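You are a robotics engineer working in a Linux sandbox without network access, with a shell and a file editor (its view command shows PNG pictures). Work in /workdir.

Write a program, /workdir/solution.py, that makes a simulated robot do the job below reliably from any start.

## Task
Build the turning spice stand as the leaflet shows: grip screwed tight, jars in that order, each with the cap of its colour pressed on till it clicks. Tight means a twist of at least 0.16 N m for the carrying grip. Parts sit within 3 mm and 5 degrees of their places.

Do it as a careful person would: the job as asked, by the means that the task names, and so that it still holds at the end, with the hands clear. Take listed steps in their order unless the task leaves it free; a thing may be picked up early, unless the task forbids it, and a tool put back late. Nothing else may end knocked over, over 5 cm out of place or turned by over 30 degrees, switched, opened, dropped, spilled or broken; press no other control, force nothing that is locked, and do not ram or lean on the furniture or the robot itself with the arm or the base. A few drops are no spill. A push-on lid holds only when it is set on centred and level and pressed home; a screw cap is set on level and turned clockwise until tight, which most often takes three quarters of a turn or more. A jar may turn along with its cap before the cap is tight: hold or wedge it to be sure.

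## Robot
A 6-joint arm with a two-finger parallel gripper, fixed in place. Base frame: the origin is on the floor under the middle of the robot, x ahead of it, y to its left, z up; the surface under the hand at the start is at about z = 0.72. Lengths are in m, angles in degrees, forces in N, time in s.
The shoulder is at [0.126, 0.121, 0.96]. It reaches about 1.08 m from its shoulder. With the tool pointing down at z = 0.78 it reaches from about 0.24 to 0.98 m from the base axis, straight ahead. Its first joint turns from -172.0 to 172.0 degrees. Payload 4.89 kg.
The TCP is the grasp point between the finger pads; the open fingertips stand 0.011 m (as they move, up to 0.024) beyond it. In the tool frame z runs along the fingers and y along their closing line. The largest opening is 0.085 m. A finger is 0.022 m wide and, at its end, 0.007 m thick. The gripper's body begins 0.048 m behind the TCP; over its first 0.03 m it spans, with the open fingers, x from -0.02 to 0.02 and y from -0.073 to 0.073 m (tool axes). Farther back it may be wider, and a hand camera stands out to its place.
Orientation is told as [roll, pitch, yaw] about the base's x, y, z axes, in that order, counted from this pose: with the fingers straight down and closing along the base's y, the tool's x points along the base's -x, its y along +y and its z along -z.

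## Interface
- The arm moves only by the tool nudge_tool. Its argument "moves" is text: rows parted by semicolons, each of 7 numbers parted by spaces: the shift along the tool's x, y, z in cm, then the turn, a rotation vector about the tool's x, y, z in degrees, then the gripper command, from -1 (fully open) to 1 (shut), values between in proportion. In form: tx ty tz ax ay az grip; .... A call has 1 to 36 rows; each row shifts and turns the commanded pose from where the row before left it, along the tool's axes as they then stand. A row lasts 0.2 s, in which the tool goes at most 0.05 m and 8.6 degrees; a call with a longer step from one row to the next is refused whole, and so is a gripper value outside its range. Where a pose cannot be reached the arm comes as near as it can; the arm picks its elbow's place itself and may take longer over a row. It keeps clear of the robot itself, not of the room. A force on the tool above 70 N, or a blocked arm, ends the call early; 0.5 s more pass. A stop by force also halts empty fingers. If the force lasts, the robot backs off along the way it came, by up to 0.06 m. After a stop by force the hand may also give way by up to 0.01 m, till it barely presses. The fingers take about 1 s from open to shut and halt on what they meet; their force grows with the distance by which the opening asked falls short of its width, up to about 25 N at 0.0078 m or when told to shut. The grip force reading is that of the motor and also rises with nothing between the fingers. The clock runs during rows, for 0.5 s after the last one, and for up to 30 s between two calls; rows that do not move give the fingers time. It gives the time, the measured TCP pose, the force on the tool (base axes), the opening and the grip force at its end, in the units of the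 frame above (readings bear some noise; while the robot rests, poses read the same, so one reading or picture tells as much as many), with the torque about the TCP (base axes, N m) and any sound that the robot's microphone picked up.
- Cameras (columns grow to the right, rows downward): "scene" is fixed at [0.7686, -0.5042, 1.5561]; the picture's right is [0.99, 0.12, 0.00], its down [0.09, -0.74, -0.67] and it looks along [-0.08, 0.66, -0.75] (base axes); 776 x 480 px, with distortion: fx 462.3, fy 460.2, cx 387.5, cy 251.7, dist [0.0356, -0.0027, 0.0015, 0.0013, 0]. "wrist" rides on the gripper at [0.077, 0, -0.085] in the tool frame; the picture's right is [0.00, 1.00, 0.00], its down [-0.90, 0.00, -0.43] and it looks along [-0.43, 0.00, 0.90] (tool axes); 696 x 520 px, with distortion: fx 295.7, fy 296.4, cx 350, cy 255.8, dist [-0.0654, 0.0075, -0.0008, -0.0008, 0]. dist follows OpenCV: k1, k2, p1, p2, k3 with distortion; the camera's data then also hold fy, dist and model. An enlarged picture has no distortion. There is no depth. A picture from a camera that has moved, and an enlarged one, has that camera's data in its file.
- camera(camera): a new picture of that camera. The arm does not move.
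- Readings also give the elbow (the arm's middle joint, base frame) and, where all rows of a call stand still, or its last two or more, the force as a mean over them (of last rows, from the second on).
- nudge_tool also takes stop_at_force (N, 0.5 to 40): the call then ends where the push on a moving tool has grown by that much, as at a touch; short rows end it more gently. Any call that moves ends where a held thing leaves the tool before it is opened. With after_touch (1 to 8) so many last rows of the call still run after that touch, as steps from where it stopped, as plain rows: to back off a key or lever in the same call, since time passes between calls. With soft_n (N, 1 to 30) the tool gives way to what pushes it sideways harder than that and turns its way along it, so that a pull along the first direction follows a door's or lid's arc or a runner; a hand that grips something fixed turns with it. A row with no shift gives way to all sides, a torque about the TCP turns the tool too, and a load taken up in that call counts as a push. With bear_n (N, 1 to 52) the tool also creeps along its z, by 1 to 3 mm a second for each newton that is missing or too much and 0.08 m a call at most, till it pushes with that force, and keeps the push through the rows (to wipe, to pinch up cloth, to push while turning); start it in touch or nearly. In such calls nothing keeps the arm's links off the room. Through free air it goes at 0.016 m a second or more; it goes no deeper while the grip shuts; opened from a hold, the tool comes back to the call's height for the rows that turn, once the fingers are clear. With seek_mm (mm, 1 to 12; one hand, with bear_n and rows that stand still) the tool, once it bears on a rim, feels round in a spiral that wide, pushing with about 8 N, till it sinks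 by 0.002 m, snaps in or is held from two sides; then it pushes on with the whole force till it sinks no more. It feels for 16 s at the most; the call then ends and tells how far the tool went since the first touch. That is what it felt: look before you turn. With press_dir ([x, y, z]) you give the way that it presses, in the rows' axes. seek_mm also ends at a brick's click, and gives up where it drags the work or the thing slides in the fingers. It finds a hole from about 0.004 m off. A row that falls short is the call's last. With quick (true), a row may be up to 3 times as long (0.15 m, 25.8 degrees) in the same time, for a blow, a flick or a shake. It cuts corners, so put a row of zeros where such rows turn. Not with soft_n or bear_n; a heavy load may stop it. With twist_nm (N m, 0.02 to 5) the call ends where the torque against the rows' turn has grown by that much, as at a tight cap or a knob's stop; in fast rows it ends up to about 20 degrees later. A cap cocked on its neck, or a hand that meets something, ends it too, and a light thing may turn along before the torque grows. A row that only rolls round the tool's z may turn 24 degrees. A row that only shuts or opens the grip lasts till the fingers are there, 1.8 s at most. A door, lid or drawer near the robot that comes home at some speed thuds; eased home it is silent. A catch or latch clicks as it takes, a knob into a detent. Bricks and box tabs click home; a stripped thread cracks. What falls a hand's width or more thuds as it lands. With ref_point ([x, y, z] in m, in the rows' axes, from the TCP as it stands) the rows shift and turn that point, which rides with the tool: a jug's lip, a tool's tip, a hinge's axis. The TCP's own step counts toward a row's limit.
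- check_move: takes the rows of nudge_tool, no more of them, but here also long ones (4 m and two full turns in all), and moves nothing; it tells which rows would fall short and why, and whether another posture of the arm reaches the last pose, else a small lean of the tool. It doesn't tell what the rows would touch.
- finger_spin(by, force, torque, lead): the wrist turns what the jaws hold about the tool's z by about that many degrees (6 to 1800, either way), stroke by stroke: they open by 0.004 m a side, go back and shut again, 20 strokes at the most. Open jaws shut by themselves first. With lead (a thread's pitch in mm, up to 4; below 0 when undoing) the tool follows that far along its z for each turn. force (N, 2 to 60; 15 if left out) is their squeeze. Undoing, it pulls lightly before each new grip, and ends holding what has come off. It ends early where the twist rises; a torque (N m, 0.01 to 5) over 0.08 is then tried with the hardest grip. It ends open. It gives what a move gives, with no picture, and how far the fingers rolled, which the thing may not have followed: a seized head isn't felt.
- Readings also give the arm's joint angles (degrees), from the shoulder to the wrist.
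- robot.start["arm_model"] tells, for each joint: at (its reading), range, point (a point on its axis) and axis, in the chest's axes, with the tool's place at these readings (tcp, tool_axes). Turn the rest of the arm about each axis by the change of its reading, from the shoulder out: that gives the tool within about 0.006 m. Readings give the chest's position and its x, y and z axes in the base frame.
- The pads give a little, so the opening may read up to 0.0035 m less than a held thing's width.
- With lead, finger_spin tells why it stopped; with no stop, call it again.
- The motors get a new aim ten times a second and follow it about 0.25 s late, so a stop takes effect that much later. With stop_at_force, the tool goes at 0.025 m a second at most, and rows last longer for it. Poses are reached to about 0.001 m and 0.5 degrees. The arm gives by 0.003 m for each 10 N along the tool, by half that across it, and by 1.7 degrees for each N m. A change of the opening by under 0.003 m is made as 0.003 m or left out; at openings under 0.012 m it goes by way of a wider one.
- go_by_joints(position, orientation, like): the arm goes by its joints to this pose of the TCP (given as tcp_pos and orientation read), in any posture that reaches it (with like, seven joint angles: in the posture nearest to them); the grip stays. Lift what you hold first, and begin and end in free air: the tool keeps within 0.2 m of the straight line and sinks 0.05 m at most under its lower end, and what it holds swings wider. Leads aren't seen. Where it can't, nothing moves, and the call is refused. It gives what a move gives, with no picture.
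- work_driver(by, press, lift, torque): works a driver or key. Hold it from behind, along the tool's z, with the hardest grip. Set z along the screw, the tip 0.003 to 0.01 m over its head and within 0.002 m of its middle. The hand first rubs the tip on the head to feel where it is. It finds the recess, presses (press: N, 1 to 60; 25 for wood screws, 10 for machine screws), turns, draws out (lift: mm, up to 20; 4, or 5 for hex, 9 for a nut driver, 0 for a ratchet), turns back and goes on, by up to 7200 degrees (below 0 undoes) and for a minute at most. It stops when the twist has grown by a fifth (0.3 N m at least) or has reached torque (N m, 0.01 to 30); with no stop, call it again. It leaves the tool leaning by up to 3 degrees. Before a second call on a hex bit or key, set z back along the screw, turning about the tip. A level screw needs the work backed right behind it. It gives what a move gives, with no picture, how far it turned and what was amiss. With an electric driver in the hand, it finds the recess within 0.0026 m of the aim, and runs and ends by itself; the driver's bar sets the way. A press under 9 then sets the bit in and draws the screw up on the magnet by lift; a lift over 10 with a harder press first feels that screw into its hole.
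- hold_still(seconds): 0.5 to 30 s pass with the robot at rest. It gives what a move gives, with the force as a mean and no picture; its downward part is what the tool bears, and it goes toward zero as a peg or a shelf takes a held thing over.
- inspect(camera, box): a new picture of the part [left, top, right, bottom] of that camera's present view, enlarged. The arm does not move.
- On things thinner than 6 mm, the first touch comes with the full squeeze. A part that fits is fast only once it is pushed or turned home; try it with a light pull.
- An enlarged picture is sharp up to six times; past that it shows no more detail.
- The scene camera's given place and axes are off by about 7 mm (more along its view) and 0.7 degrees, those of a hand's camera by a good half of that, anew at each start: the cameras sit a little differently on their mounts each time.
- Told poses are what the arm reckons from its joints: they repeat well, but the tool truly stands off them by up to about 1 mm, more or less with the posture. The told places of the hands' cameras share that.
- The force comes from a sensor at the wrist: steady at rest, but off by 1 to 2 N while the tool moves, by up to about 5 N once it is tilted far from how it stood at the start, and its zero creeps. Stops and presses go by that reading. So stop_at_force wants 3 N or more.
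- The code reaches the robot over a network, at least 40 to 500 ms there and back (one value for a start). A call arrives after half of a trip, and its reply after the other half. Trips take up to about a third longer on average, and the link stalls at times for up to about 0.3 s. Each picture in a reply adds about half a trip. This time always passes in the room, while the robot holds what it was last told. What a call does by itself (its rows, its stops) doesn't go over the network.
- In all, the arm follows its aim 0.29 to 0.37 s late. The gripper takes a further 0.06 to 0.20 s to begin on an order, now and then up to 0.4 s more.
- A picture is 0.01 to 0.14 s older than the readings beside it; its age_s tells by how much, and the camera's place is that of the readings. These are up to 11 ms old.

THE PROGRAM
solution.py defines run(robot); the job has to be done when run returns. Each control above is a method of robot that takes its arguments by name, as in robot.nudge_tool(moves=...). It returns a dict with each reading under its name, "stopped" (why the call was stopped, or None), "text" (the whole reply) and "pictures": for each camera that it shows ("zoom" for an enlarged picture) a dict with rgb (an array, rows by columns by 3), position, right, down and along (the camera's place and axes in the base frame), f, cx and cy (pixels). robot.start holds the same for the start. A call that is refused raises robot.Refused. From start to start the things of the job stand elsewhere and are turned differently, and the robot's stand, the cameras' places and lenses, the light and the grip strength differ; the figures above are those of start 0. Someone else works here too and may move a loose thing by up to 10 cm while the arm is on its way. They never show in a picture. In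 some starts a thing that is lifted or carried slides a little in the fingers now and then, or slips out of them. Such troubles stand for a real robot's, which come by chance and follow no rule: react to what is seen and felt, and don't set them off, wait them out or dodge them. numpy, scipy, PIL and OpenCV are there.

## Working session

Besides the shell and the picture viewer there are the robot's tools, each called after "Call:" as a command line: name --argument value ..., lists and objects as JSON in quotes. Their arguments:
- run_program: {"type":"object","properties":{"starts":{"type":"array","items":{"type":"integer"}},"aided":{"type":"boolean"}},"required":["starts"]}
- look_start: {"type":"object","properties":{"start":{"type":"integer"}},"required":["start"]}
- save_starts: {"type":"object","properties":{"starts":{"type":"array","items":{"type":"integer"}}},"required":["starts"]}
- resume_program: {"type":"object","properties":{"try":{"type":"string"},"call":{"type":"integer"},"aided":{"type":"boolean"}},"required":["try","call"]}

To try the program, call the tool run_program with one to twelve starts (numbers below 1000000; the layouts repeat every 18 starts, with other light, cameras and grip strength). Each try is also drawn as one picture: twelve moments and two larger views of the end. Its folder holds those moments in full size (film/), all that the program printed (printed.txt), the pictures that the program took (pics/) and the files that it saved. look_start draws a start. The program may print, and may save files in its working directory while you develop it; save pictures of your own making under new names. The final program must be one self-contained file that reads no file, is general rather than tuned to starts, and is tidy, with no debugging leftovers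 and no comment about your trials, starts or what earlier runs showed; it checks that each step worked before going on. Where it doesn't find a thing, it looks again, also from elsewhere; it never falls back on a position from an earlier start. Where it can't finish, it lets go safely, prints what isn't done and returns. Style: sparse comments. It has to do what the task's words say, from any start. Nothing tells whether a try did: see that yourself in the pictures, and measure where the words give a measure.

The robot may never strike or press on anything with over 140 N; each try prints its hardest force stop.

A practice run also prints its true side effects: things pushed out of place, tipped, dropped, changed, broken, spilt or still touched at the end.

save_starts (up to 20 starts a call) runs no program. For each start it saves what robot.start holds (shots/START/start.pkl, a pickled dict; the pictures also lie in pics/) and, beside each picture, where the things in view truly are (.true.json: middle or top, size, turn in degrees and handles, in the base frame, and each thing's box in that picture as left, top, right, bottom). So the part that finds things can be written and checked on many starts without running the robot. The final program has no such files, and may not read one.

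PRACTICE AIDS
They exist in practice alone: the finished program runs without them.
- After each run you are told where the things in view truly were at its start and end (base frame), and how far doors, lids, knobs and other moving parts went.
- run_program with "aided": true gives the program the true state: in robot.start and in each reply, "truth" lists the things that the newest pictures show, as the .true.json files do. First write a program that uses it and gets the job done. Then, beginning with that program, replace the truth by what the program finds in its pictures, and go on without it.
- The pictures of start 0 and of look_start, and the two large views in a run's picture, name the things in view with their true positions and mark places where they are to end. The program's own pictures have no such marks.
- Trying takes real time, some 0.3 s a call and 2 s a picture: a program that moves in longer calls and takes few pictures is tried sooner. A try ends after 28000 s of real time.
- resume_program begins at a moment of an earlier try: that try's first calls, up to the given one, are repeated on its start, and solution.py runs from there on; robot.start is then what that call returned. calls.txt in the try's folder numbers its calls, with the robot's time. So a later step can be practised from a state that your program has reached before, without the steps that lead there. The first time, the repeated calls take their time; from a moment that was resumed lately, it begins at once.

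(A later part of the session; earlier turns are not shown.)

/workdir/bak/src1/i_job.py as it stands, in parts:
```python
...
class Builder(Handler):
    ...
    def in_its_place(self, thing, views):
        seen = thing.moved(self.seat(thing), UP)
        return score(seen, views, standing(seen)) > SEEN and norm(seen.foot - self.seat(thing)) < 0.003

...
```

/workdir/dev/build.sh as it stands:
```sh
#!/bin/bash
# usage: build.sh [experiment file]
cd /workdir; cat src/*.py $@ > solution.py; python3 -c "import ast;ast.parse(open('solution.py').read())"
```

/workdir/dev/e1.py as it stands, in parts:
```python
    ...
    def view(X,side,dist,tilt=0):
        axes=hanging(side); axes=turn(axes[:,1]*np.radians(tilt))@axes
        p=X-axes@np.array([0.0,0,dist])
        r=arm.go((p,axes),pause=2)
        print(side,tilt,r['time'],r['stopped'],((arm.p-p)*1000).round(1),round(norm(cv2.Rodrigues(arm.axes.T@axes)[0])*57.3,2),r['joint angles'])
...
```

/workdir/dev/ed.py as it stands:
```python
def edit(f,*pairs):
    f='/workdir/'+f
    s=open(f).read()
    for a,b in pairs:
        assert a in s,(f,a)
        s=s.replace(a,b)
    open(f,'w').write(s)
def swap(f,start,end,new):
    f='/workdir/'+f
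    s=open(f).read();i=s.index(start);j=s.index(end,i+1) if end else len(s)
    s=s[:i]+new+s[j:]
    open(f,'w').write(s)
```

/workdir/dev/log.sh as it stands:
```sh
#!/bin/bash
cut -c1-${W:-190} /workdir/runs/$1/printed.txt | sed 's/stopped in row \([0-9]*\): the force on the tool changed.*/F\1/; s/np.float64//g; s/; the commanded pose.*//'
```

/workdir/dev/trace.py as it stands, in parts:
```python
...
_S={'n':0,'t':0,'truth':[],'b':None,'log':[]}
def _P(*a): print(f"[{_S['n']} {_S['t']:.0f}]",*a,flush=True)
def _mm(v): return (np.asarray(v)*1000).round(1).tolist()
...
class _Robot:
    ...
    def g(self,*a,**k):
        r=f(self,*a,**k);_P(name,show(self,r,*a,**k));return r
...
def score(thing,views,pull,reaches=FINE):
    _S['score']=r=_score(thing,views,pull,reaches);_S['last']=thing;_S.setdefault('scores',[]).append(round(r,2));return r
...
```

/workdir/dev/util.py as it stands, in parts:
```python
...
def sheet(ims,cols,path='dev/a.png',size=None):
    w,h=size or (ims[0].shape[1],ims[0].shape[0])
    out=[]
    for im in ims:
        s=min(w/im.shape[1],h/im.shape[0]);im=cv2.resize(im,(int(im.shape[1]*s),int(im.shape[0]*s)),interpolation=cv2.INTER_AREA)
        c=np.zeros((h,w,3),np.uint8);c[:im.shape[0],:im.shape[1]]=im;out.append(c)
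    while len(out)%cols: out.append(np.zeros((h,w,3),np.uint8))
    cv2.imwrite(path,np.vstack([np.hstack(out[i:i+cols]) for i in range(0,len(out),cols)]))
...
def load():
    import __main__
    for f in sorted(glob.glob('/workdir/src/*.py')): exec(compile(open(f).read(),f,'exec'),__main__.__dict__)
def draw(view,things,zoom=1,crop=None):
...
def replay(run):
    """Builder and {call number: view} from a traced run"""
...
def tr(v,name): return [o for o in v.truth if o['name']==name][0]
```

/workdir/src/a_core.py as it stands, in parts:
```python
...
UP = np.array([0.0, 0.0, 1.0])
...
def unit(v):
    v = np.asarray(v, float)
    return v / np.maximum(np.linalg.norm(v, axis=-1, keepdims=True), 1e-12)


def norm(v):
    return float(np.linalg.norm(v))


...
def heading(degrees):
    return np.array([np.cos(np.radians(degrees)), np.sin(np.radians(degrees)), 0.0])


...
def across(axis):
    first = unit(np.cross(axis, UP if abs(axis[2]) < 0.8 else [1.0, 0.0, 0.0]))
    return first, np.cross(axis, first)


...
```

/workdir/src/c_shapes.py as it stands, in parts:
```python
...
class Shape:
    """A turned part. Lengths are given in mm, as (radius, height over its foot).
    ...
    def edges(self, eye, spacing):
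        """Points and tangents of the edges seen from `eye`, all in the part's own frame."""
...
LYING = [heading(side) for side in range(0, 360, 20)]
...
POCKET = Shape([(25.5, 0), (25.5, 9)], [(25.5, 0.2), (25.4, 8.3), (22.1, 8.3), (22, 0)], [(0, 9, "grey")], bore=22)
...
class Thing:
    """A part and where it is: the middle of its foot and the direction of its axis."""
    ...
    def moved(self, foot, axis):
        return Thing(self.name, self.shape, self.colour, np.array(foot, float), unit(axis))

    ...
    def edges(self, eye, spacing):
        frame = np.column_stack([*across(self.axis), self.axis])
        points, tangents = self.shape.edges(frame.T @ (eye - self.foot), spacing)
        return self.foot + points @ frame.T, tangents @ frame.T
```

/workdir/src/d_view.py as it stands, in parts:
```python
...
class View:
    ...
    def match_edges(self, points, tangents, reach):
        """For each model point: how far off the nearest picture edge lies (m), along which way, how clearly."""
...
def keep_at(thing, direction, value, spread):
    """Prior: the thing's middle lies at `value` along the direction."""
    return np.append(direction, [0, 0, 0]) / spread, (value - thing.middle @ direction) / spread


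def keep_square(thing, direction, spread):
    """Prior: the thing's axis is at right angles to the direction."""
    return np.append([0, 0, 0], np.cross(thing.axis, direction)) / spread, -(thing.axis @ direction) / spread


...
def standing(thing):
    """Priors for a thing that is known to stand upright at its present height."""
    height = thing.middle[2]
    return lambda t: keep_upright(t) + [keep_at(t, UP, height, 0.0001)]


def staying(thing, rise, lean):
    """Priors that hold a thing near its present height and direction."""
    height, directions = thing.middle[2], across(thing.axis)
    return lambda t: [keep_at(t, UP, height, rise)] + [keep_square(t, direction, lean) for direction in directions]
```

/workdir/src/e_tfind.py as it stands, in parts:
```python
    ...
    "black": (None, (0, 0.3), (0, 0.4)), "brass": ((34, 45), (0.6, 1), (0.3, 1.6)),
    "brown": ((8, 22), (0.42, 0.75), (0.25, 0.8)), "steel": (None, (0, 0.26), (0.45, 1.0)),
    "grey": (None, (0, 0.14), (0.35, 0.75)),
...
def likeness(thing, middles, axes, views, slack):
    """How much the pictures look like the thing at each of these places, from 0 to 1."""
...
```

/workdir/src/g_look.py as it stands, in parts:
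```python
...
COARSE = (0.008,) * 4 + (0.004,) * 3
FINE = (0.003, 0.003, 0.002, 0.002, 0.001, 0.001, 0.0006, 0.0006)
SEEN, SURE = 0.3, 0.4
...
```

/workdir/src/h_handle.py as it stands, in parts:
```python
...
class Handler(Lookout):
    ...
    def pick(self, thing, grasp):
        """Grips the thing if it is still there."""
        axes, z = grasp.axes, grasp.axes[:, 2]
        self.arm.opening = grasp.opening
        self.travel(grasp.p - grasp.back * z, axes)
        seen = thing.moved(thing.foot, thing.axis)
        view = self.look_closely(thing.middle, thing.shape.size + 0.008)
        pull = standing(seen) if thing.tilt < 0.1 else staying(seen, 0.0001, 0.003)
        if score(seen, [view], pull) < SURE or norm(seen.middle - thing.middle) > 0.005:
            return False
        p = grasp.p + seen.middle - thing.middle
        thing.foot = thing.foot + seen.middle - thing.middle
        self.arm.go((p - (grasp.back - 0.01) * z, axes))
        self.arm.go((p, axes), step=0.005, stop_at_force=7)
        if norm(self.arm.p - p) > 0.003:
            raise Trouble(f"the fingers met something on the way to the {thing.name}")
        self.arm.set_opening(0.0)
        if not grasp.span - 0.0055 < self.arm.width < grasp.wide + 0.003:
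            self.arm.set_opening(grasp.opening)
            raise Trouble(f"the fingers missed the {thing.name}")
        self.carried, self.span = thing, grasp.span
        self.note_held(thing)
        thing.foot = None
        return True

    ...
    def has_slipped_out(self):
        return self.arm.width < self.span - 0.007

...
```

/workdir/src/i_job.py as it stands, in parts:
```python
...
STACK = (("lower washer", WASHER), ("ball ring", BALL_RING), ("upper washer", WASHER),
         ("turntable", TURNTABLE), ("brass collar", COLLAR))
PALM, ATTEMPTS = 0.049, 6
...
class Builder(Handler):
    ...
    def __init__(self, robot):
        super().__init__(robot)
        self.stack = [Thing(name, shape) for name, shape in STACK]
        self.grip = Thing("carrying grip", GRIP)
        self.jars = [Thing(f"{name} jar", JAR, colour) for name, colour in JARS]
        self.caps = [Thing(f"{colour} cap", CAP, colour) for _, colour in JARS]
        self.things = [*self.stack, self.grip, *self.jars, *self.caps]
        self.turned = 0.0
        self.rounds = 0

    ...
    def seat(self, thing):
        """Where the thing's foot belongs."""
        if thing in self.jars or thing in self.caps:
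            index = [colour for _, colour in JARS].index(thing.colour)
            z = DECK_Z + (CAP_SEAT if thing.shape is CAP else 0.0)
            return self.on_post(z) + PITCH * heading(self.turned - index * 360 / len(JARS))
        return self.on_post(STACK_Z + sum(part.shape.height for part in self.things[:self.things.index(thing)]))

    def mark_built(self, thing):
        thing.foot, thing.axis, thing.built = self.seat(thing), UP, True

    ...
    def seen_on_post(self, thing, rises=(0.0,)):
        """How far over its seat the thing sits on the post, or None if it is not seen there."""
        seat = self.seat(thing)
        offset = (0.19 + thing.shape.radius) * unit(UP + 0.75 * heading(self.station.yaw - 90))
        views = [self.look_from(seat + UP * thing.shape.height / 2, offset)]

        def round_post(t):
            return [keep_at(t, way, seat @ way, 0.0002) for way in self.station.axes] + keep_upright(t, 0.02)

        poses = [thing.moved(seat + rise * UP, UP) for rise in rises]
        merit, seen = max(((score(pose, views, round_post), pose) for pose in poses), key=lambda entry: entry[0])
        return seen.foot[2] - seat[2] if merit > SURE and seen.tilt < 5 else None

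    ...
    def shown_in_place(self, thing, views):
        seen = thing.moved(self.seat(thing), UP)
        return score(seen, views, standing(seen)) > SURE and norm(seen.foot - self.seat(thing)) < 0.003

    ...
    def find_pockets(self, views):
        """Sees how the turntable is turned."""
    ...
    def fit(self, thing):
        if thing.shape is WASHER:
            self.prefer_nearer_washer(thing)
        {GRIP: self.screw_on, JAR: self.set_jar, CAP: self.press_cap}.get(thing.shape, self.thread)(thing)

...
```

View /workdir/dev/a.png

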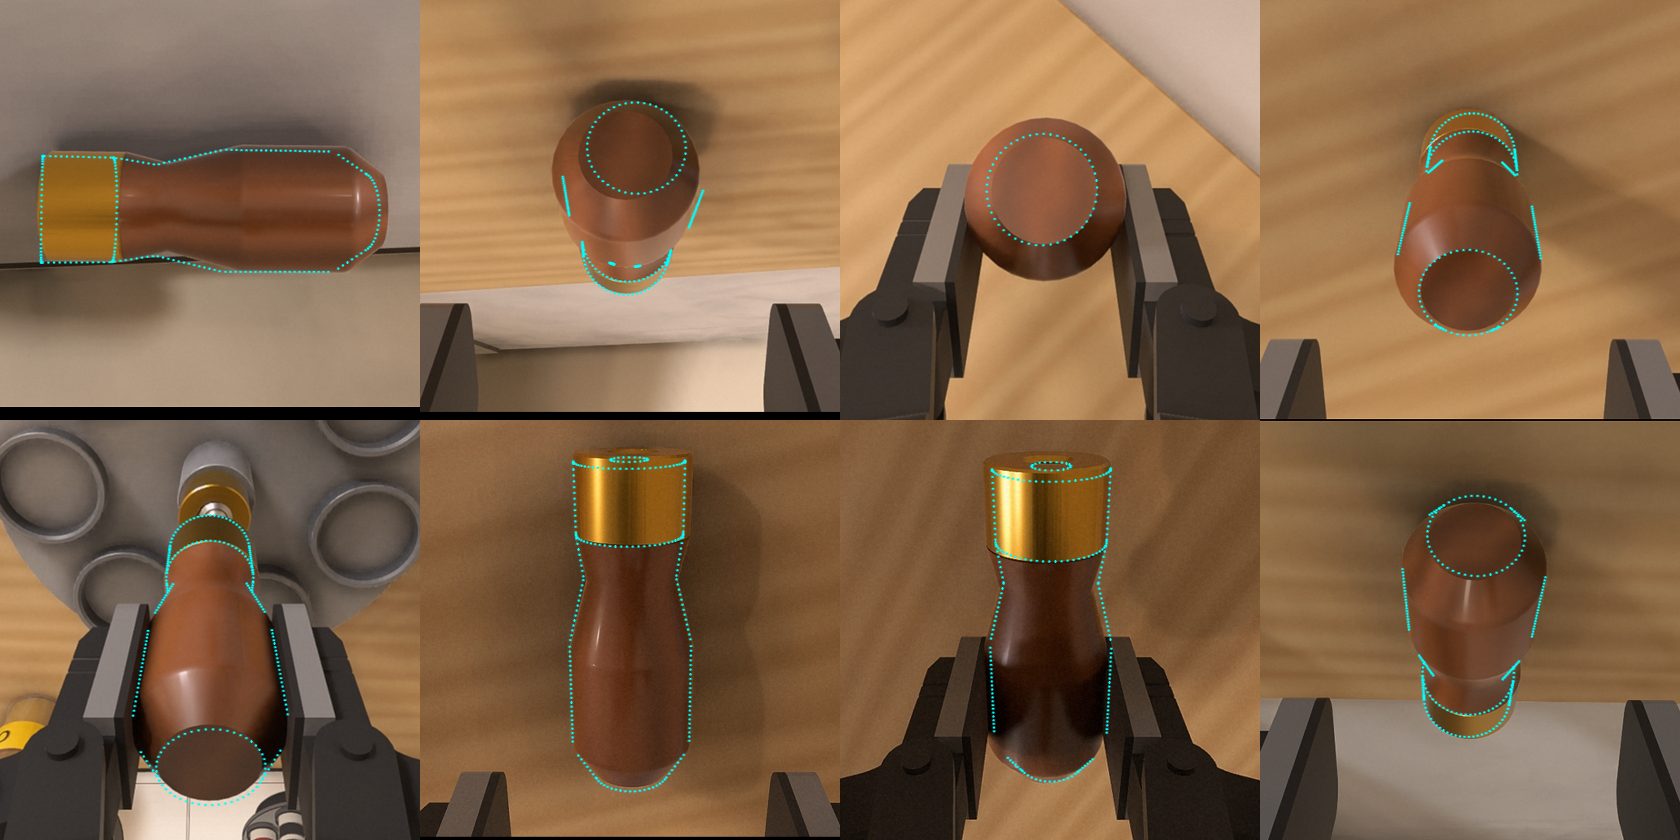

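```bash
cd /workdir; cat > dev/t17.py <<'EOF'
from util import *;load()
data=[]
def mk(q): 
    rf,hf,r1,rw,hw,rb,hb,rs,hs,rt,bo=q
    return Shape([(rf,0),(rf,hf),(r1,hf+.01),(rw,hw),(rb,hb),(rs,hs),(rt,78)],[(rf,.2),(rf,hf),(rs,hs),(rt,78),(bo,0)],[(0,16,'brass'),(16,78,'brown')])
q=np.array([13,16,12,11,24,14,42,15,70,9,5.]);S=mk(q)
for run,ns in (('009_start5',(122,139,252,259,263)),('009_start10',(155,159,175,187)),('009_start14',(164,168,187)),('009_start16',(115,135,155))):
    c,V=replay(run)
    for n in ns:
        n=min((l['n'] for l in V.log if l['kind']=='inspect'),key=lambda m:abs(m-n));v=V[n];o=tr(v,'carrying grip');C=np.array(o['centre']);best=None;g=Thing('g',S)
        for h in range(0,360,10) if o['tilt']>30 else [0]:
            for tl in (o['tilt'],180-o['tilt']) if o['tilt']>30 else [0]:
                a=UP*np.cos(np.radians(tl))+heading(h)*np.sin(np.radians(tl));m=likeness(g,C[None],a[None],[v],.002)[0]
                if best is None or m>best[0]: best=m,a
        t=g.moved(C-best[1]*.039,best[1]);pull=lambda t,C=C:[keep_at(t,e,C@e,2e-4) for e in np.eye(3)]
        fit([t],[v],COARSE+FINE,pull);data.append([t,v,pull,C])
def ev(q,keep=False):
    S=mk(q);tot=[]
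    for d in data:
        t=Thing('g',S,foot=d[0].foot,axis=d[0].axis);fit([t],[d[1]],(.001,.0007,.0005),d[2])
        P,T=t.edges(d[1].eye,.001);off,way,clear,seen=d[1].match_edges(P,T,.0008);tot.append((seen*clear*np.exp(-(off/.0003)**2)).sum()/seen.sum())
        if keep: d[0]=t
    return np.mean(tot)
best=ev(q,True)
for step in (.5,.3,.15):
    for i in range(len(q)):
        for sg in (1,-1):
            while True:
                r=q.copy();r[i]+=sg*step*(2 if i in(4,6) else 1);e=ev(r)
                if e<=best+1e-4: break
                q,best=r,ev(r,True)
    print(q.round(2).tolist(),best,flush=True)
for t,v,_,C in data: print(((t.middle-C)*1000).round(1),round(t.tilt,1),round(score(t,[v],staying(t,.0001,.003)),2))
sheet([draw(v,[t],crop=.05) for t,v,*_ in data[:8]],4)
EOF
python3 dev/t17.py
```

```text
[13.0, 17.0, 13.0, 9.5, 24.0, 14.5, 43.0, 15.0, 69.5, 9.0, 5.5] 0.5460422118997035
[13.0, 17.6, 13.0, 9.5, 24.0, 14.8, 43.0, 15.0, 69.2, 9.0, 5.2] 0.5595133479872051
[13.0, 17.75, 12.85, 9.35, 24.3, 14.8, 43.0, 15.0, 69.35, 9.0, 5.2] 0.5617877656716457
[ 0.1 -0.2 -0.2] 92.3 0.59
[ 0.1 -0.1  0. ] 87.8 0.51
[ 0. -0. -0.] 2.8 0.54
[ 0.1 -0.2 -0. ] 1.1 0.52
[-0.1  0.1  0. ] 0.2 0.57
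[-0.2  0.1 -0. ] 81.5 0.56
[-0.  0.  0.] 83.8 0.52
[-0.  -0.   0.1] 0.8 0.59
[-0.1  0.1 -0. ] 1.0 0.53
[-0.1  0.3  0.2] 87.6 0.57
[0.  0.1 0.1] 2.0 0.53
[0.  0.1 0. ] 2.1 0.41
[ 0.  -0.1  0. ] 97.6 0.55
[ 0.  -0.1  0. ] 87.5 0.45
[-0.  0.  0.] 1.8 0.39
```

View /workdir/dev/a.png

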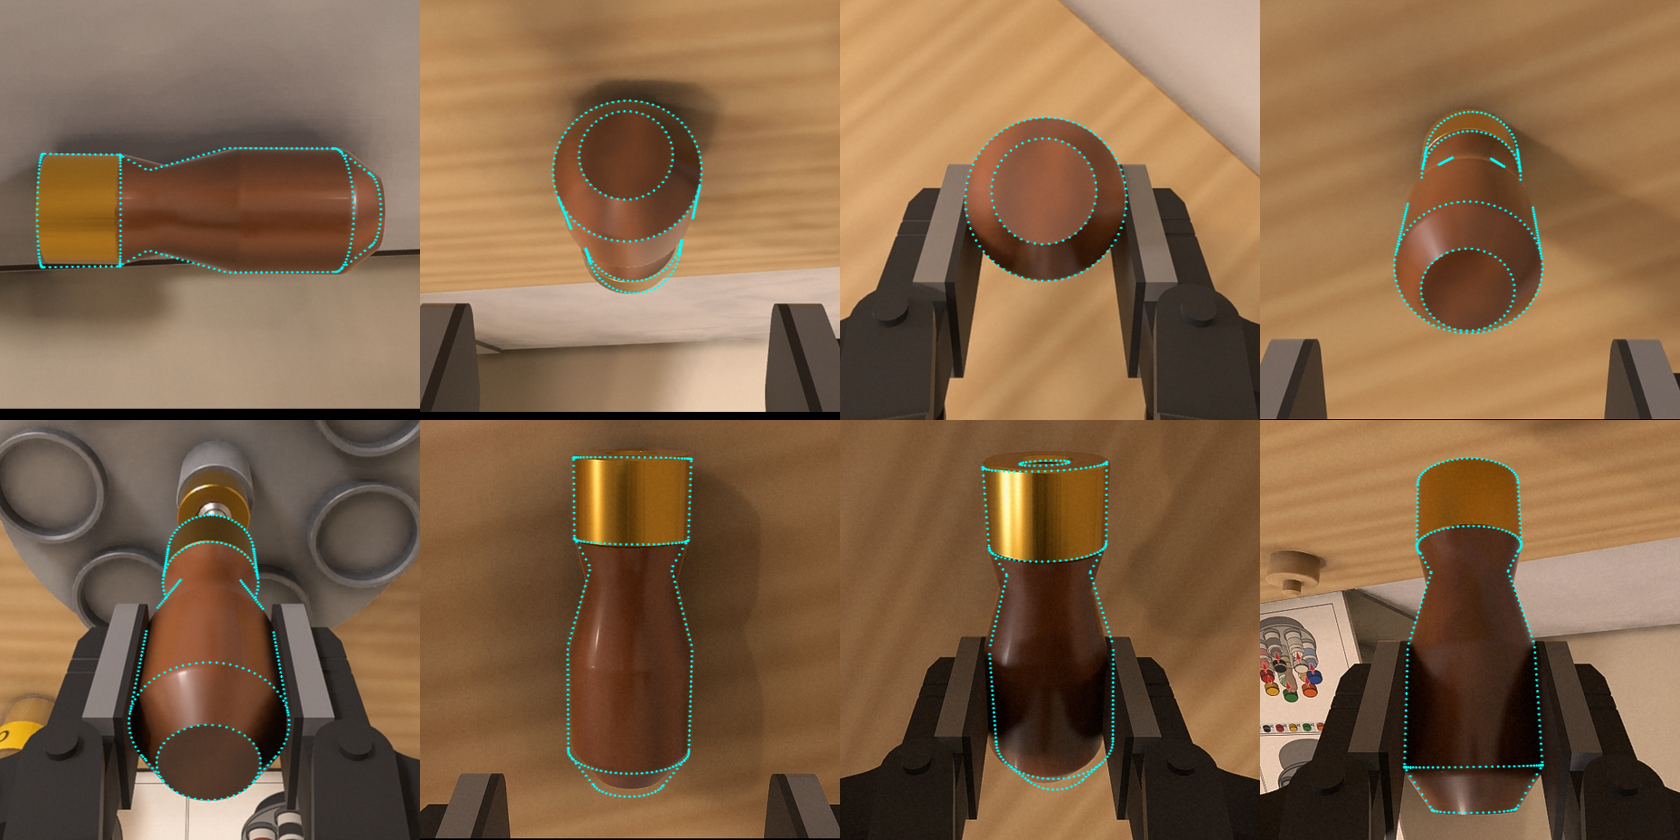

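```bash
cd /workdir; python3 - <<'EOF'
import sys;sys.path.insert(0,'/workdir/dev')
from util import *;load()
for e in np.radians(np.arange(-90,91,10)):
    eye=UP*.0045+.3*np.array([np.cos(e),0,np.sin(e)]);print(len(POCKET.edges(eye,.002)[0]),end=' ')
print(POCKET.rings)
EOF
grep -n "POCKET = " src/c_shapes.py; sed -n 752,772p solution.py
```

```text
149 157 180 186 188 190 190 153 151 82 82 82 80 80 78 74 66 37 0 [[0.0255 0.0002]
 [0.0254 0.0083]
 [0.0221 0.0083]
 [0.022  0.    ]]
63:POCKET = Shape([(25.5, 0), (25.5, 9)], [(25.5, 0.2), (25.4, 8.3), (22.1, 8.3), (22, 0)], [(0, 9, "grey")], bore=22)
    profile = np.vstack([[shape.bore, 0], shape.outline, [shape.bore, shape.height]])
    length = np.linalg.norm(np.diff(profile, axis=0), axis=1)
    area = np.append(0, np.cumsum(length * (profile[1:, 0] + profile[:-1, 0])))
    count = np.arange(1500)
    r, h = (np.interp((count + 0.5) / len(count) * area[-1], area, column) for column in profile.T)
    skin = np.column_stack([r * np.cos(2.39996 * count), r * np.sin(2.39996 * count), h])
    coat = np.full(len(count), -1)
    for index, (low, high, _) in enumerate(shape.paint):
        coat[(h >= low) & (h <= high)] = index
    middle, table = UP * shape.height / 2, []
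    for elevation in np.radians(np.arange(-90, 91, 10)):
        eye = middle + 0.3 * np.array([np.cos(elevation), 0, np.sin(elevation)])
        points, tangents = shape.edges(eye, 0.002)
        painted = np.flatnonzero(shape.in_sight(skin, eye) & (coat >= 0))
        painted = painted if len(painted) else np.flatnonzero(coat >= 0)
        painted = painted[np.linspace(0, len(painted) - 1, 24).astype(int)]
        some = np.linspace(0, len(points) - 1, 64).astype(int)
        sight = unit(points - eye) * 0.3
        crowd = np.exp(-np.linalg.norm(sight[some, None] - sight, axis=2) ** 2 / 0.002 ** 2).sum(axis=1)
        table.append((points[some] - middle, tangents[some], len(points) / crowd, skin[painted] - middle, coat[painted]))
    return [np.array(column) for column in zip(*table)]
```

```bash
cd /workdir; python3 - <<'EOF'
import sys;sys.path.insert(0,'/workdir/dev')
from ed import *
swap('src/c_shapes.py','POCKET = ','COLLAR','POCKET = Shape([(25.5, 0), (25.5, 8.3)], [(25.5, 0), (25.5, 8.3), (22.1, 8.3)], [(0, 9, "grey")], bore=22)\n')
swap('src/c_shapes.py','GRIP = ','JAR = ','''GRIP = Shape([(13, 0), (13, 17.8), (12.5, 17.81), (11, 26), (14.6, 43), (15, 69.5), (9, 78)],
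             [(13, 0.2), (13, 17.8), (15, 69.5), (9, 78), (5.2, 0)], [(0, 18, "brass"), (18, 78, "brown")],
             hull=[(13, 0, 34), (15, 34, 78)], bore=4, poses=[UP, *LYING],
             width=29.5, holds=[(55, 15), (54, 7), (52, 3.5)])
''')
edit('src/e_tfind.py',('"brown": ((8, 22), (0.42, 0.75), (0.25, 0.8))','"brown": ((8, 22), (0.42, 0.8), (0.12, 0.8))'))
swap('src/d_view.py','def staying',None,'''def staying(thing, shift, lean, way=UP):
    """Priors that hold a thing near its present direction, and near its present place along this way."""
    value, directions = thing.middle @ way, across(thing.axis)
    return lambda t: [keep_at(t, way, value, shift)] + [keep_square(t, direction, lean) for direction in directions]
''')
edit('src/h_handle.py',('''staying(seen, 0.0001, 0.003)
        if score(seen, [view], pull) < SURE or''','''staying(seen, 0.0001, 0.003, unit(seen.middle - view.eye))
        if score(seen, [view], pull) < SEEN or'''),('grasp.span - 0.0055 <','grasp.span - 0.007 <'),('self.span - 0.007','self.span - 0.009'))
edit('src/i_job.py',('merit > SURE and seen','merit > SEEN and seen'),('standing(seen)) > SURE','standing(seen)) > SEEN'))
from util import *;load()
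ims=[]
for s in (5,10,14,16):
    c,V=replay(f'009_start{s}');v=V[V.log[-1]['n']]
    for t in c.things[:6]: c.mark_built(t)
    c.find_pockets([v]);P=[Thing('p',POCKET,foot=c.seat(j)) for j in c.jars];o=tr(v,'turntable')
    print(s,round(c.turned,1),round((c.turned-o['yaw'])%(360/7),1),[(round(score(q:=p.moved(p.foot,UP),[v],standing(p)),2),round(norm(q.foot-p.foot)*1000,1)) for p in P])
    ims.append(draw(v,P,zoom=2)[220:900,340:1060])
sheet(ims,4,size=(450,425))
EOF
```

```text
5 10.0 13.3 [(0.81, 1.0), (0.8, 1.3), (0.74, 1.0), (0.73, 0.7), (0.79, 0.4), (0.78, 0.6), (0.71, 0.6)]
10 -164.0 12.3 [(0.63, 0.4), (0.71, 0.2), (0.63, 0.3), (0.67, 0.6), (0.71, 0.2), (0.66, 0.6), (0.64, 0.2)]
14 -167.0 13.4 [(0.78, 0.9), (0.79, 0.8), (0.67, 1.0), (0.74, 1.4), (0.81, 1.3), (0.73, 1.3), (0.7, 1.1)]
16 121.0 14.0 [(0.69, 1.3), (0.64, 1.4), (0.77, 2.0), (0.77, 2.0), (0.71, 1.8), (0.72, 1.4), (0.74, 0.9)]
```

View /workdir/dev/a.png

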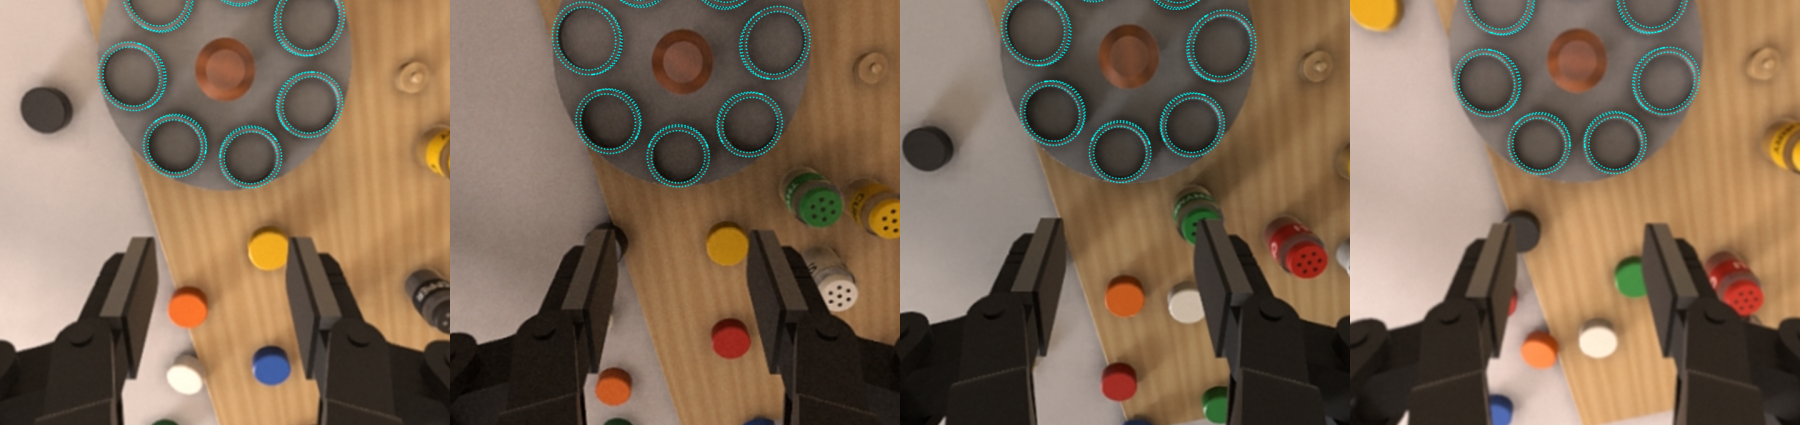

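```bash
cd /workdir; python3 - <<'EOF'
import sys;sys.path.insert(0,'/workdir/dev')
from ed import *
edit('src/i_job.py',('self.seat(thing)) < 0.003','self.seat(thing)) < 0.004'))
edit('dev/trace.py',('''def _P(*a): print(f"[{_S['n']} {_S['t']:.0f}]",*a,flush=True)''','''_print=print;_F=open('trace.txt','w')
def _P(*a): _print(f"[{_S['n']} {_S['t']:.0f}]",*a,flush=True,file=_F)
def print(s):
    _P(s)
    if 'is in place' not in s: _print(_S['n'],s[:150])'''))
edit('dev/log.sh',('printed.txt','trace.txt'))
EOF
bash dev/build.sh dev/trace.py
```

```text
(no output)
```

Call:
run_program --starts '[16,10,5,9,2,17]' --aided true

```text
start 16: the program ran to its end; ended at 1231 s after 567 calls; force stops 0; side effects: none; picture: runs/010_start16/film.png
truly, at the start (base frame, m): bearing washer middle [0.729, 0.375, 0.742], turned -45.0 degrees; ball ring middle [0.789, 0.315, 0.743], turned -45.0 degrees; bearing washer middle [0.585, 0.536, 0.742], turned -45.0 degrees; turntable middle [0.33, 0.46, 0.748], turned 144.0 degrees; brass collar middle [0.453, 0.676, 0.736], turned -37.0 degrees; salt jar middle [0.931, 0.089, 0.758], turned 46.0 degrees; pepper jar middle [0.98, 0.281, 0.741], turned 143.0 degrees; chilli jar middle [0.884, 0.132, 0.758], turned -20.0 degrees; curry jar middle [0.85, 0.27, 0.758], turned -103.0 degrees; thyme jar middle [0.643, 0.473, 0.758], turned -37.0 degrees; ginger jar middle [1.075, -0.026, 0.741], turned 49.0 degrees; toothpick jar middle [1.027, 0.113, 0.758], turned -157.0 degrees; carrying grip middle [0.605, 0.605, 0.738], turned 42.0 degrees; white jar cap middle [0.814, -0.009, 0.736], turned -134.0 degrees; black jar cap middle [0.677, 0.064, 0.736], turned -91.0 degrees; red jar cap middle [0.696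, -0.026, 0.728], turned -4.0 degrees
truly, at the end (base frame, m): turntable middle [0.644, 0.235, 0.78], turned 104.0 degrees; brass collar middle [0.644, 0.235, 0.808], turned -157.0 degrees; salt jar middle [0.646, 0.162, 0.798], turned 70.0 degrees; pepper jar middle [0.703, 0.19, 0.798], turned -87.0 degrees; chilli jar middle [0.715, 0.252, 0.798], turned -41.0 degrees; curry jar middle [0.675, 0.301, 0.798], turned -42.0 degrees; thyme jar middle [0.611, 0.3, 0.798], turned -118.0 degrees; ginger jar middle [0.572, 0.25, 0.798], turned 52.0 degrees; toothpick jar middle [0.588, 0.187, 0.798], turned 64.0 degrees; carrying grip middle [0.644, 0.234, 0.856], turned -126.0 degrees; white jar cap middle [0.646, 0.162, 0.828], turned -178.0 degrees; black jar cap middle [0.703, 0.19, 0.828], turned 54.0 degrees; red jar cap middle [0.715, 0.252, 0.828], turned -74.0 degrees; yellow jar cap middle [0.675, 0.301, 0.828], turned 33.0 degrees; green jar cap middle [0.611, 0.3, 0.828], turned -70.0 degrees; orange jar cap middle [0.572, 0.25, 0.828], turned -87.0 degrees
318 Trying again: no way to grip the pepper jar.
567 The spice stand is built.

start 10: the program ran to its end; ended at 1277 s after 536 calls; force stops 0; side effects: none; picture: runs/010_start10/film.png
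truly, at the start (base frame, m): bearing washer middle [0.764, 0.482, 0.742], turned -45.0 degrees; ball ring middle [0.824, 0.421, 0.743], turned -45.0 degrees; bearing washer middle [0.621, 0.642, 0.742], turned -45.0 degrees; turntable middle [0.389, 0.502, 0.748], turned 12.0 degrees; brass collar middle [0.479, 0.811, 0.736], turned 131.0 degrees; salt jar middle [0.902, 0.243, 0.758], turned 129.0 degrees; pepper jar middle [0.989, 0.337, 0.758], turned -33.0 degrees; chilli jar middle [1.03, 0.182, 0.758], turned -109.0 degrees; curry jar middle [0.896, 0.323, 0.758], turned 137.0 degrees; thyme jar middle [0.839, 0.301, 0.758], turned -45.0 degrees; ginger jar middle [1.111, 0.08, 0.741], turned -133.0 degrees; toothpick jar middle [1.056, 0.264, 0.758], turned -33.0 degrees; carrying grip middle [0.482, 0.739, 0.743], turned -152.0 degrees; white jar cap middle [0.732, 0.065, 0.728], turned -56.0 degrees; black jar cap middle [0.703, 0.151, 0.733], turned 40.0 degrees; red jar cap middle [0.873, 0.121, 0.736], turned 67.0 degrees
truly, at the end (base frame, m): turntable middle [0.68, 0.34, 0.78], turned -25.0 degrees; brass collar middle [0.68, 0.34, 0.808], turned -70.0 degrees; salt jar middle [0.608, 0.323, 0.798], turned -178.0 degrees; pepper jar middle [0.648, 0.275, 0.798], turned 121.0 degrees; chilli jar middle [0.712, 0.274, 0.798], turned 162.0 degrees; curry jar middle [0.752, 0.324, 0.798], turned 113.0 degrees; thyme jar middle [0.736, 0.386, 0.798], turned -100.0 degrees; ginger jar middle [0.679, 0.414, 0.798], turned -37.0 degrees; toothpick jar middle [0.622, 0.386, 0.798], turned 110.0 degrees; carrying grip middle [0.68, 0.34, 0.856], turned -109.0 degrees; white jar cap middle [0.608, 0.323, 0.828], turned -88.0 degrees; black jar cap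 middle [0.648, 0.275, 0.828], turned 149.0 degrees; red jar cap middle [0.712, 0.274, 0.828], turned 47.0 degrees; yellow jar cap middle [0.752, 0.324, 0.828], turned -85.0 degrees; green jar cap middle [0.736, 0.386, 0.828], turned 134.0 degrees; orange jar cap middle [0.679, 0.414, 0.828], turned 128.0 degrees
239 Trying again: the arm did not get through: stopped in row 5: the held thing left the tool; the commanded pose is now the measured one.
536 The spice stand is built.

start 5: the program ran to its end; ended at 1163 s after 459 calls; force stops 0; side effects: none; picture: runs/010_start5/film.png
truly, at the start (base frame, m): bearing washer middle [0.623, 0.411, 0.742], turned -45.0 degrees; ball ring middle [0.683, 0.351, 0.743], turned -45.0 degrees; bearing washer middle [0.479, 0.571, 0.742], turned -45.0 degrees; turntable middle [0.264, 0.407, 0.748], turned -172.0 degrees; brass collar middle [0.291, 0.692, 0.736], turned 58.0 degrees; salt jar middle [0.96, 0.132, 0.758], turned 124.0 degrees; pepper jar middle [0.832, 0.192, 0.758], turned -127.0 degrees; chilli jar middle [0.758, 0.122, 0.758], turned -153.0 degrees; curry jar middle [0.746, 0.315, 0.758], turned 26.0 degrees; thyme jar middle [0.501, 0.434, 0.758], turned 114.0 degrees; ginger jar middle [0.89, 0.059, 0.758], turned 131.0 degrees; toothpick jar middle [0.883, 0.305, 0.741], turned 143.0 degrees; carrying grip middle [0.263, 0.829, 0.735], turned 126.0 degrees; white jar cap middle [0.675, -0.039, 0.732], turned -42.0 degrees; black jar cap middle [0.416, 0.153, 0.728], turned -113.0 degrees; red jar cap middle [0.848, -0.054, 0.732], turned -72.0 degrees
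truly, at the end (base frame, m): turntable middle [0.539, 0.269, 0.78], turned 151.0 degrees; brass collar middle [0.538, 0.269, 0.808], turned 91.0 degrees; salt jar middle [0.511, 0.336, 0.798], turned -53.0 degrees; pepper jar middle [0.467, 0.289, 0.798], turned -169.0 degrees; chilli jar middle [0.48, 0.226, 0.798], turned 171.0 degrees; curry jar middle [0.534, 0.196, 0.798], turned -12.0 degrees; thyme jar middle [0.593, 0.22, 0.798], turned 39.0 degrees; ginger jar middle [0.611, 0.281, 0.798], turned 136.0 degrees; toothpick jar middle [0.575, 0.333, 0.798], turned -42.0 degrees; carrying grip middle [0.538, 0.269, 0.856], turned 44.0 degrees; white jar cap middle [0.511, 0.336, 0.828], turned -131.0 degrees; black jar cap middle [0.467, 0.289, 0.828], turned -144.0 degrees; red jar cap middle [0.48, 0.226, 0.828], turned 24.0 degrees; yellow jar cap middle [0.534, 0.196, 0.828], turned -77.0 degrees; green jar cap middle [0.593, 0.22, 0.828], turned 93.0 degrees; orange jar cap middle [0.611, 0.281, 0.828], turned 58.0 degrees
459 The spice stand is built.

start 9: the program ran to its end; ended at 1224 s after 527 calls; force stops 0; side effects: none; picture: runs/010_start9/film.png
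truly, at the start (base frame, m): bearing washer middle [0.729, 0.305, 0.742], turned -45.0 degrees; ball ring middle [0.789, 0.245, 0.743], turned -45.0 degrees; bearing washer middle [0.585, 0.465, 0.742], turned -45.0 degrees; turntable middle [0.362, 0.441, 0.748], turned -41.0 degrees; brass collar middle [0.517, 0.621, 0.733], turned -33.0 degrees; salt jar middle [1.009, -0.111, 0.754], turned -138.0 degrees; pepper jar middle [1.091, -0.066, 0.741], turned 42.0 degrees; chilli jar middle [0.858, 0.088, 0.758], turned -150.0 degrees; curry jar middle [0.883, 0.151, 0.758], turned -45.0 degrees; thyme jar middle [0.833, 0.185, 0.758], turned -45.0 degrees; ginger jar middle [0.882, -0.036, 0.758], turned -50.0 degrees; toothpick jar middle [0.985, 0.104, 0.758], turned 70.0 degrees; carrying grip middle [0.544, 0.575, 0.741], turned 33.0 degrees; white jar cap middle [0.752, -0.035, 0.736], turned 141.0 degrees; black jar cap middle [0.444, 0.219, 0.736], turned 78.0 degrees; red jar cap middle [0.699, -0.122, 0.728], turned -22.0 degrees
truly, at the end (base frame, m): turntable middle [0.645, 0.163, 0.78], turned -91.0 degrees; brass collar middle [0.645, 0.163, 0.808], turned -56.0 degrees; salt jar middle [0.572, 0.165, 0.798], turned 86.0 degrees; pepper jar middle [0.599, 0.108, 0.798], turned 152.0 degrees; chilli jar middle [0.659, 0.091, 0.798], turned 171.0 degrees; curry jar middle [0.71, 0.13, 0.798], turned -39.0 degrees; thyme jar middle [0.712, 0.193, 0.798], turned 177.0 degrees; ginger jar middle [0.664, 0.234, 0.798], turned -173.0 degrees; toothpick jar middle [0.601, 0.221, 0.798], turned -63.0 degrees; carrying grip middle [0.644, 0.163, 0.856], turned 19.0 degrees; white jar cap middle [0.572, 0.165, 0.828], turned -92.0 degrees; black jar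 cap middle [0.599, 0.108, 0.828], turned 31.0 degrees; red jar cap middle [0.659, 0.091, 0.828], turned -42.0 degrees; yellow jar cap middle [0.71, 0.13, 0.828], turned 14.0 degrees; green jar cap middle [0.712, 0.193, 0.828], turned -175.0 degrees; orange jar cap middle [0.664, 0.234, 0.828], turned -100.0 degrees
279 Trying again: the arm did not get through: stopped in row 5: the held thing left the tool; the commanded pose is now the measured one.
527 The spice stand is built.

start 2: the program ran to its end; ended at 623 s after 241 calls; force stops 0; side effects: spice jar ginger is still touched; picture: runs/010_start2/film.png
truly, at the start (base frame, m): bearing washer middle [0.552, 0.411, 0.742], turned -45.0 degrees; ball ring middle [0.612, 0.351, 0.743], turned -45.0 degrees; bearing washer middle [0.409, 0.571, 0.742], turned -45.0 degrees; turntable middle [0.234, 0.476, 0.748], turned -102.0 degrees; brass collar middle [0.441, 0.641, 0.728], turned 46.0 degrees; salt jar middle [0.897, 0.225, 0.746], turned 94.0 degrees; pepper jar middle [0.713, 0.048, 0.758], turned -13.0 degrees; chilli jar middle [0.66, 0.17, 0.758], turned 22.0 degrees; curry jar middle [0.706, 0.257, 0.758], turned -45.0 degrees; thyme jar middle [0.632, 0.277, 0.758], turned -75.0 degrees; ginger jar middle [0.791, 0.242, 0.758], turned 80.0 degrees; toothpick jar middle [0.883, 0.027, 0.741], turned -141.0 degrees; carrying grip middle [0.281, 0.718, 0.743], turned -4.0 degrees; white jar cap middle [0.606, -0.116, 0.728], turned 51.0 degrees; black jar cap middle [0.52, 0.124, 0.736], turned -45.0 degrees; red jar cap middle [0.706, -0.096, 0.735], turned 4.0 degrees
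truly, at the end (base frame, m): turntable middle [0.468, 0.269, 0.78], turned 36.0 degrees; brass collar middle [0.467, 0.27, 0.808], turned -44.0 degrees; salt jar middle [0.897, 0.225, 0.746], turned 94.0 degrees; pepper jar middle [0.713, 0.048, 0.758], turned -13.0 degrees; chilli jar middle [0.66, 0.17, 0.758], turned 22.0 degrees; curry jar middle [0.706, 0.257, 0.758], turned -45.0 degrees; thyme jar middle [0.632, 0.277, 0.758], turned -75.0 degrees; ginger jar middle [0.241, 0.21, 0.755], turned -36.0 degrees; toothpick jar middle [0.511, 0.211, 0.798], turned 5.0 degrees; carrying grip middle [0.467, 0.269, 0.856], turned -163.0 degrees; white jar cap middle [0.606, -0.116, 0.728], turned 51.0 degrees; black jar cap middle [0.52, 0.124, 0.736], turned -45.0 degrees; red jar cap middle [0.706, -0.096, 0.735], turned 4.0 degrees; yellow jar cap middle [0.327, 0.082, 0.728], turned 95.0 degrees; green jar cap middle [0.754, -0.008, 0.736], turned 149.0 degrees; orange jar cap middle [0.574, 0.071, 0.736], turned -45.0 degrees
211 Trying again: the ginger jar has turned in the fingers.
216 Trying again: something is in the way of the ginger jar.
221 Trying again: something is in the way of the ginger jar.
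226 Trying again: something is in the way of the ginger jar.
231 Trying again: something is in the way of the ginger jar.
236 Trying again: something is in the way of the ginger jar.
236 Stopped: the ginger jar could not be fitted.
241 Stopped: something is in the way of the ginger jar.
241 Not done: ginger jar, thyme jar, curry jar, chilli jar, pepper jar, salt jar, blue cap, orange cap, green cap, yellow cap, red cap, black cap, white c

start 17: the program ran to its end; ended at 195 s after 88 calls; force stops 0; side effects: none; picture: runs/010_start17/film.png
truly, at the start (base frame, m): bearing washer middle [0.623, 0.411, 0.742], turned -45.0 degrees; ball ring middle [0.683, 0.351, 0.743], turned -45.0 degrees; bearing washer middle [0.479, 0.571, 0.742], turned -45.0 degrees; turntable middle [0.24, 0.535, 0.748], turned 48.0 degrees; brass collar middle [0.534, 0.692, 0.728], turned -162.0 degrees; salt jar middle [0.679, 0.14, 0.758], turned 170.0 degrees; pepper jar middle [0.875, 0.166, 0.758], turned 8.0 degrees; chilli jar middle [0.916, 0.106, 0.758], turned -117.0 degrees; curry jar middle [0.721, 0.294, 0.758], turned 156.0 degrees; thyme jar middle [0.697, 0.231, 0.758], turned -45.0 degrees; ginger jar middle [0.81, 0.021, 0.758], turned -150.0 degrees; toothpick jar middle [0.896, -0.049, 0.741], turned -135.0 degrees; carrying grip middle [0.324, 0.7, 0.743], turned -116.0 degrees; white jar cap middle [0.72, 0.092, 0.736], turned -45.0 degrees; black jar cap middle [0.331, 0.316, 0.734], turned -156.0 degrees; red jar cap middle [0.734, 0.002, 0.736], turned 35.0 degrees
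truly, at the end (base frame, m): bearing washer middle [0.538, 0.269, 0.748], turned -45.0 degrees; ball ring middle [0.538, 0.269, 0.753], turned -78.0 degrees; bearing washer middle [0.538, 0.27, 0.758], turned -72.0 degrees; turntable middle [0.319, 0.525, 0.748], turned 48.0 degrees; brass collar middle [0.534, 0.692, 0.728], turned -162.0 degrees; salt jar middle [0.679, 0.14, 0.758], turned 170.0 degrees; pepper jar middle [0.875, 0.166, 0.758], turned 8.0 degrees; chilli jar middle [0.916, 0.106, 0.758], turned -117.0 degrees; curry jar middle [0.721, 0.294, 0.758], turned 156.0 degrees; thyme jar middle [0.697, 0.231, 0.758], turned -45.0 degrees; ginger jar middle [0.81, 0.021, 0.758], turned -150.0 degrees; toothpick jar middle [0.896, -0.049, 0.741], turned -135.0 degrees; carrying grip middle [0.324, 0.7, 0.743], turned -116.0 degrees; white jar cap middle [0.72, 0.092, 0.736], turned -45.0 degrees; black jar cap middle [0.331, 0.316, 0.734], turned -156.0 degrees; red jar cap middle [0.734, 0.002, 0.736], turned 35.0 degrees
82 Trying again: the arm did not get through: None.
83 Trying again: the arm did not get through: None.
84 Trying again: the arm did not get through: None.
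85 Trying again: the arm did not get through: None.
86 Trying again: the arm did not get through: None.
87 Trying again: the arm did not get through: None.
87 Stopped: the turntable could not be fitted.
88 Stopped: the arm did not get through: None.
88 Not done: turntable, brass collar, carrying grip, toothpick jar, ginger jar, thyme jar, curry jar, chilli jar, pepper jar, salt jar, blue cap, orange
```

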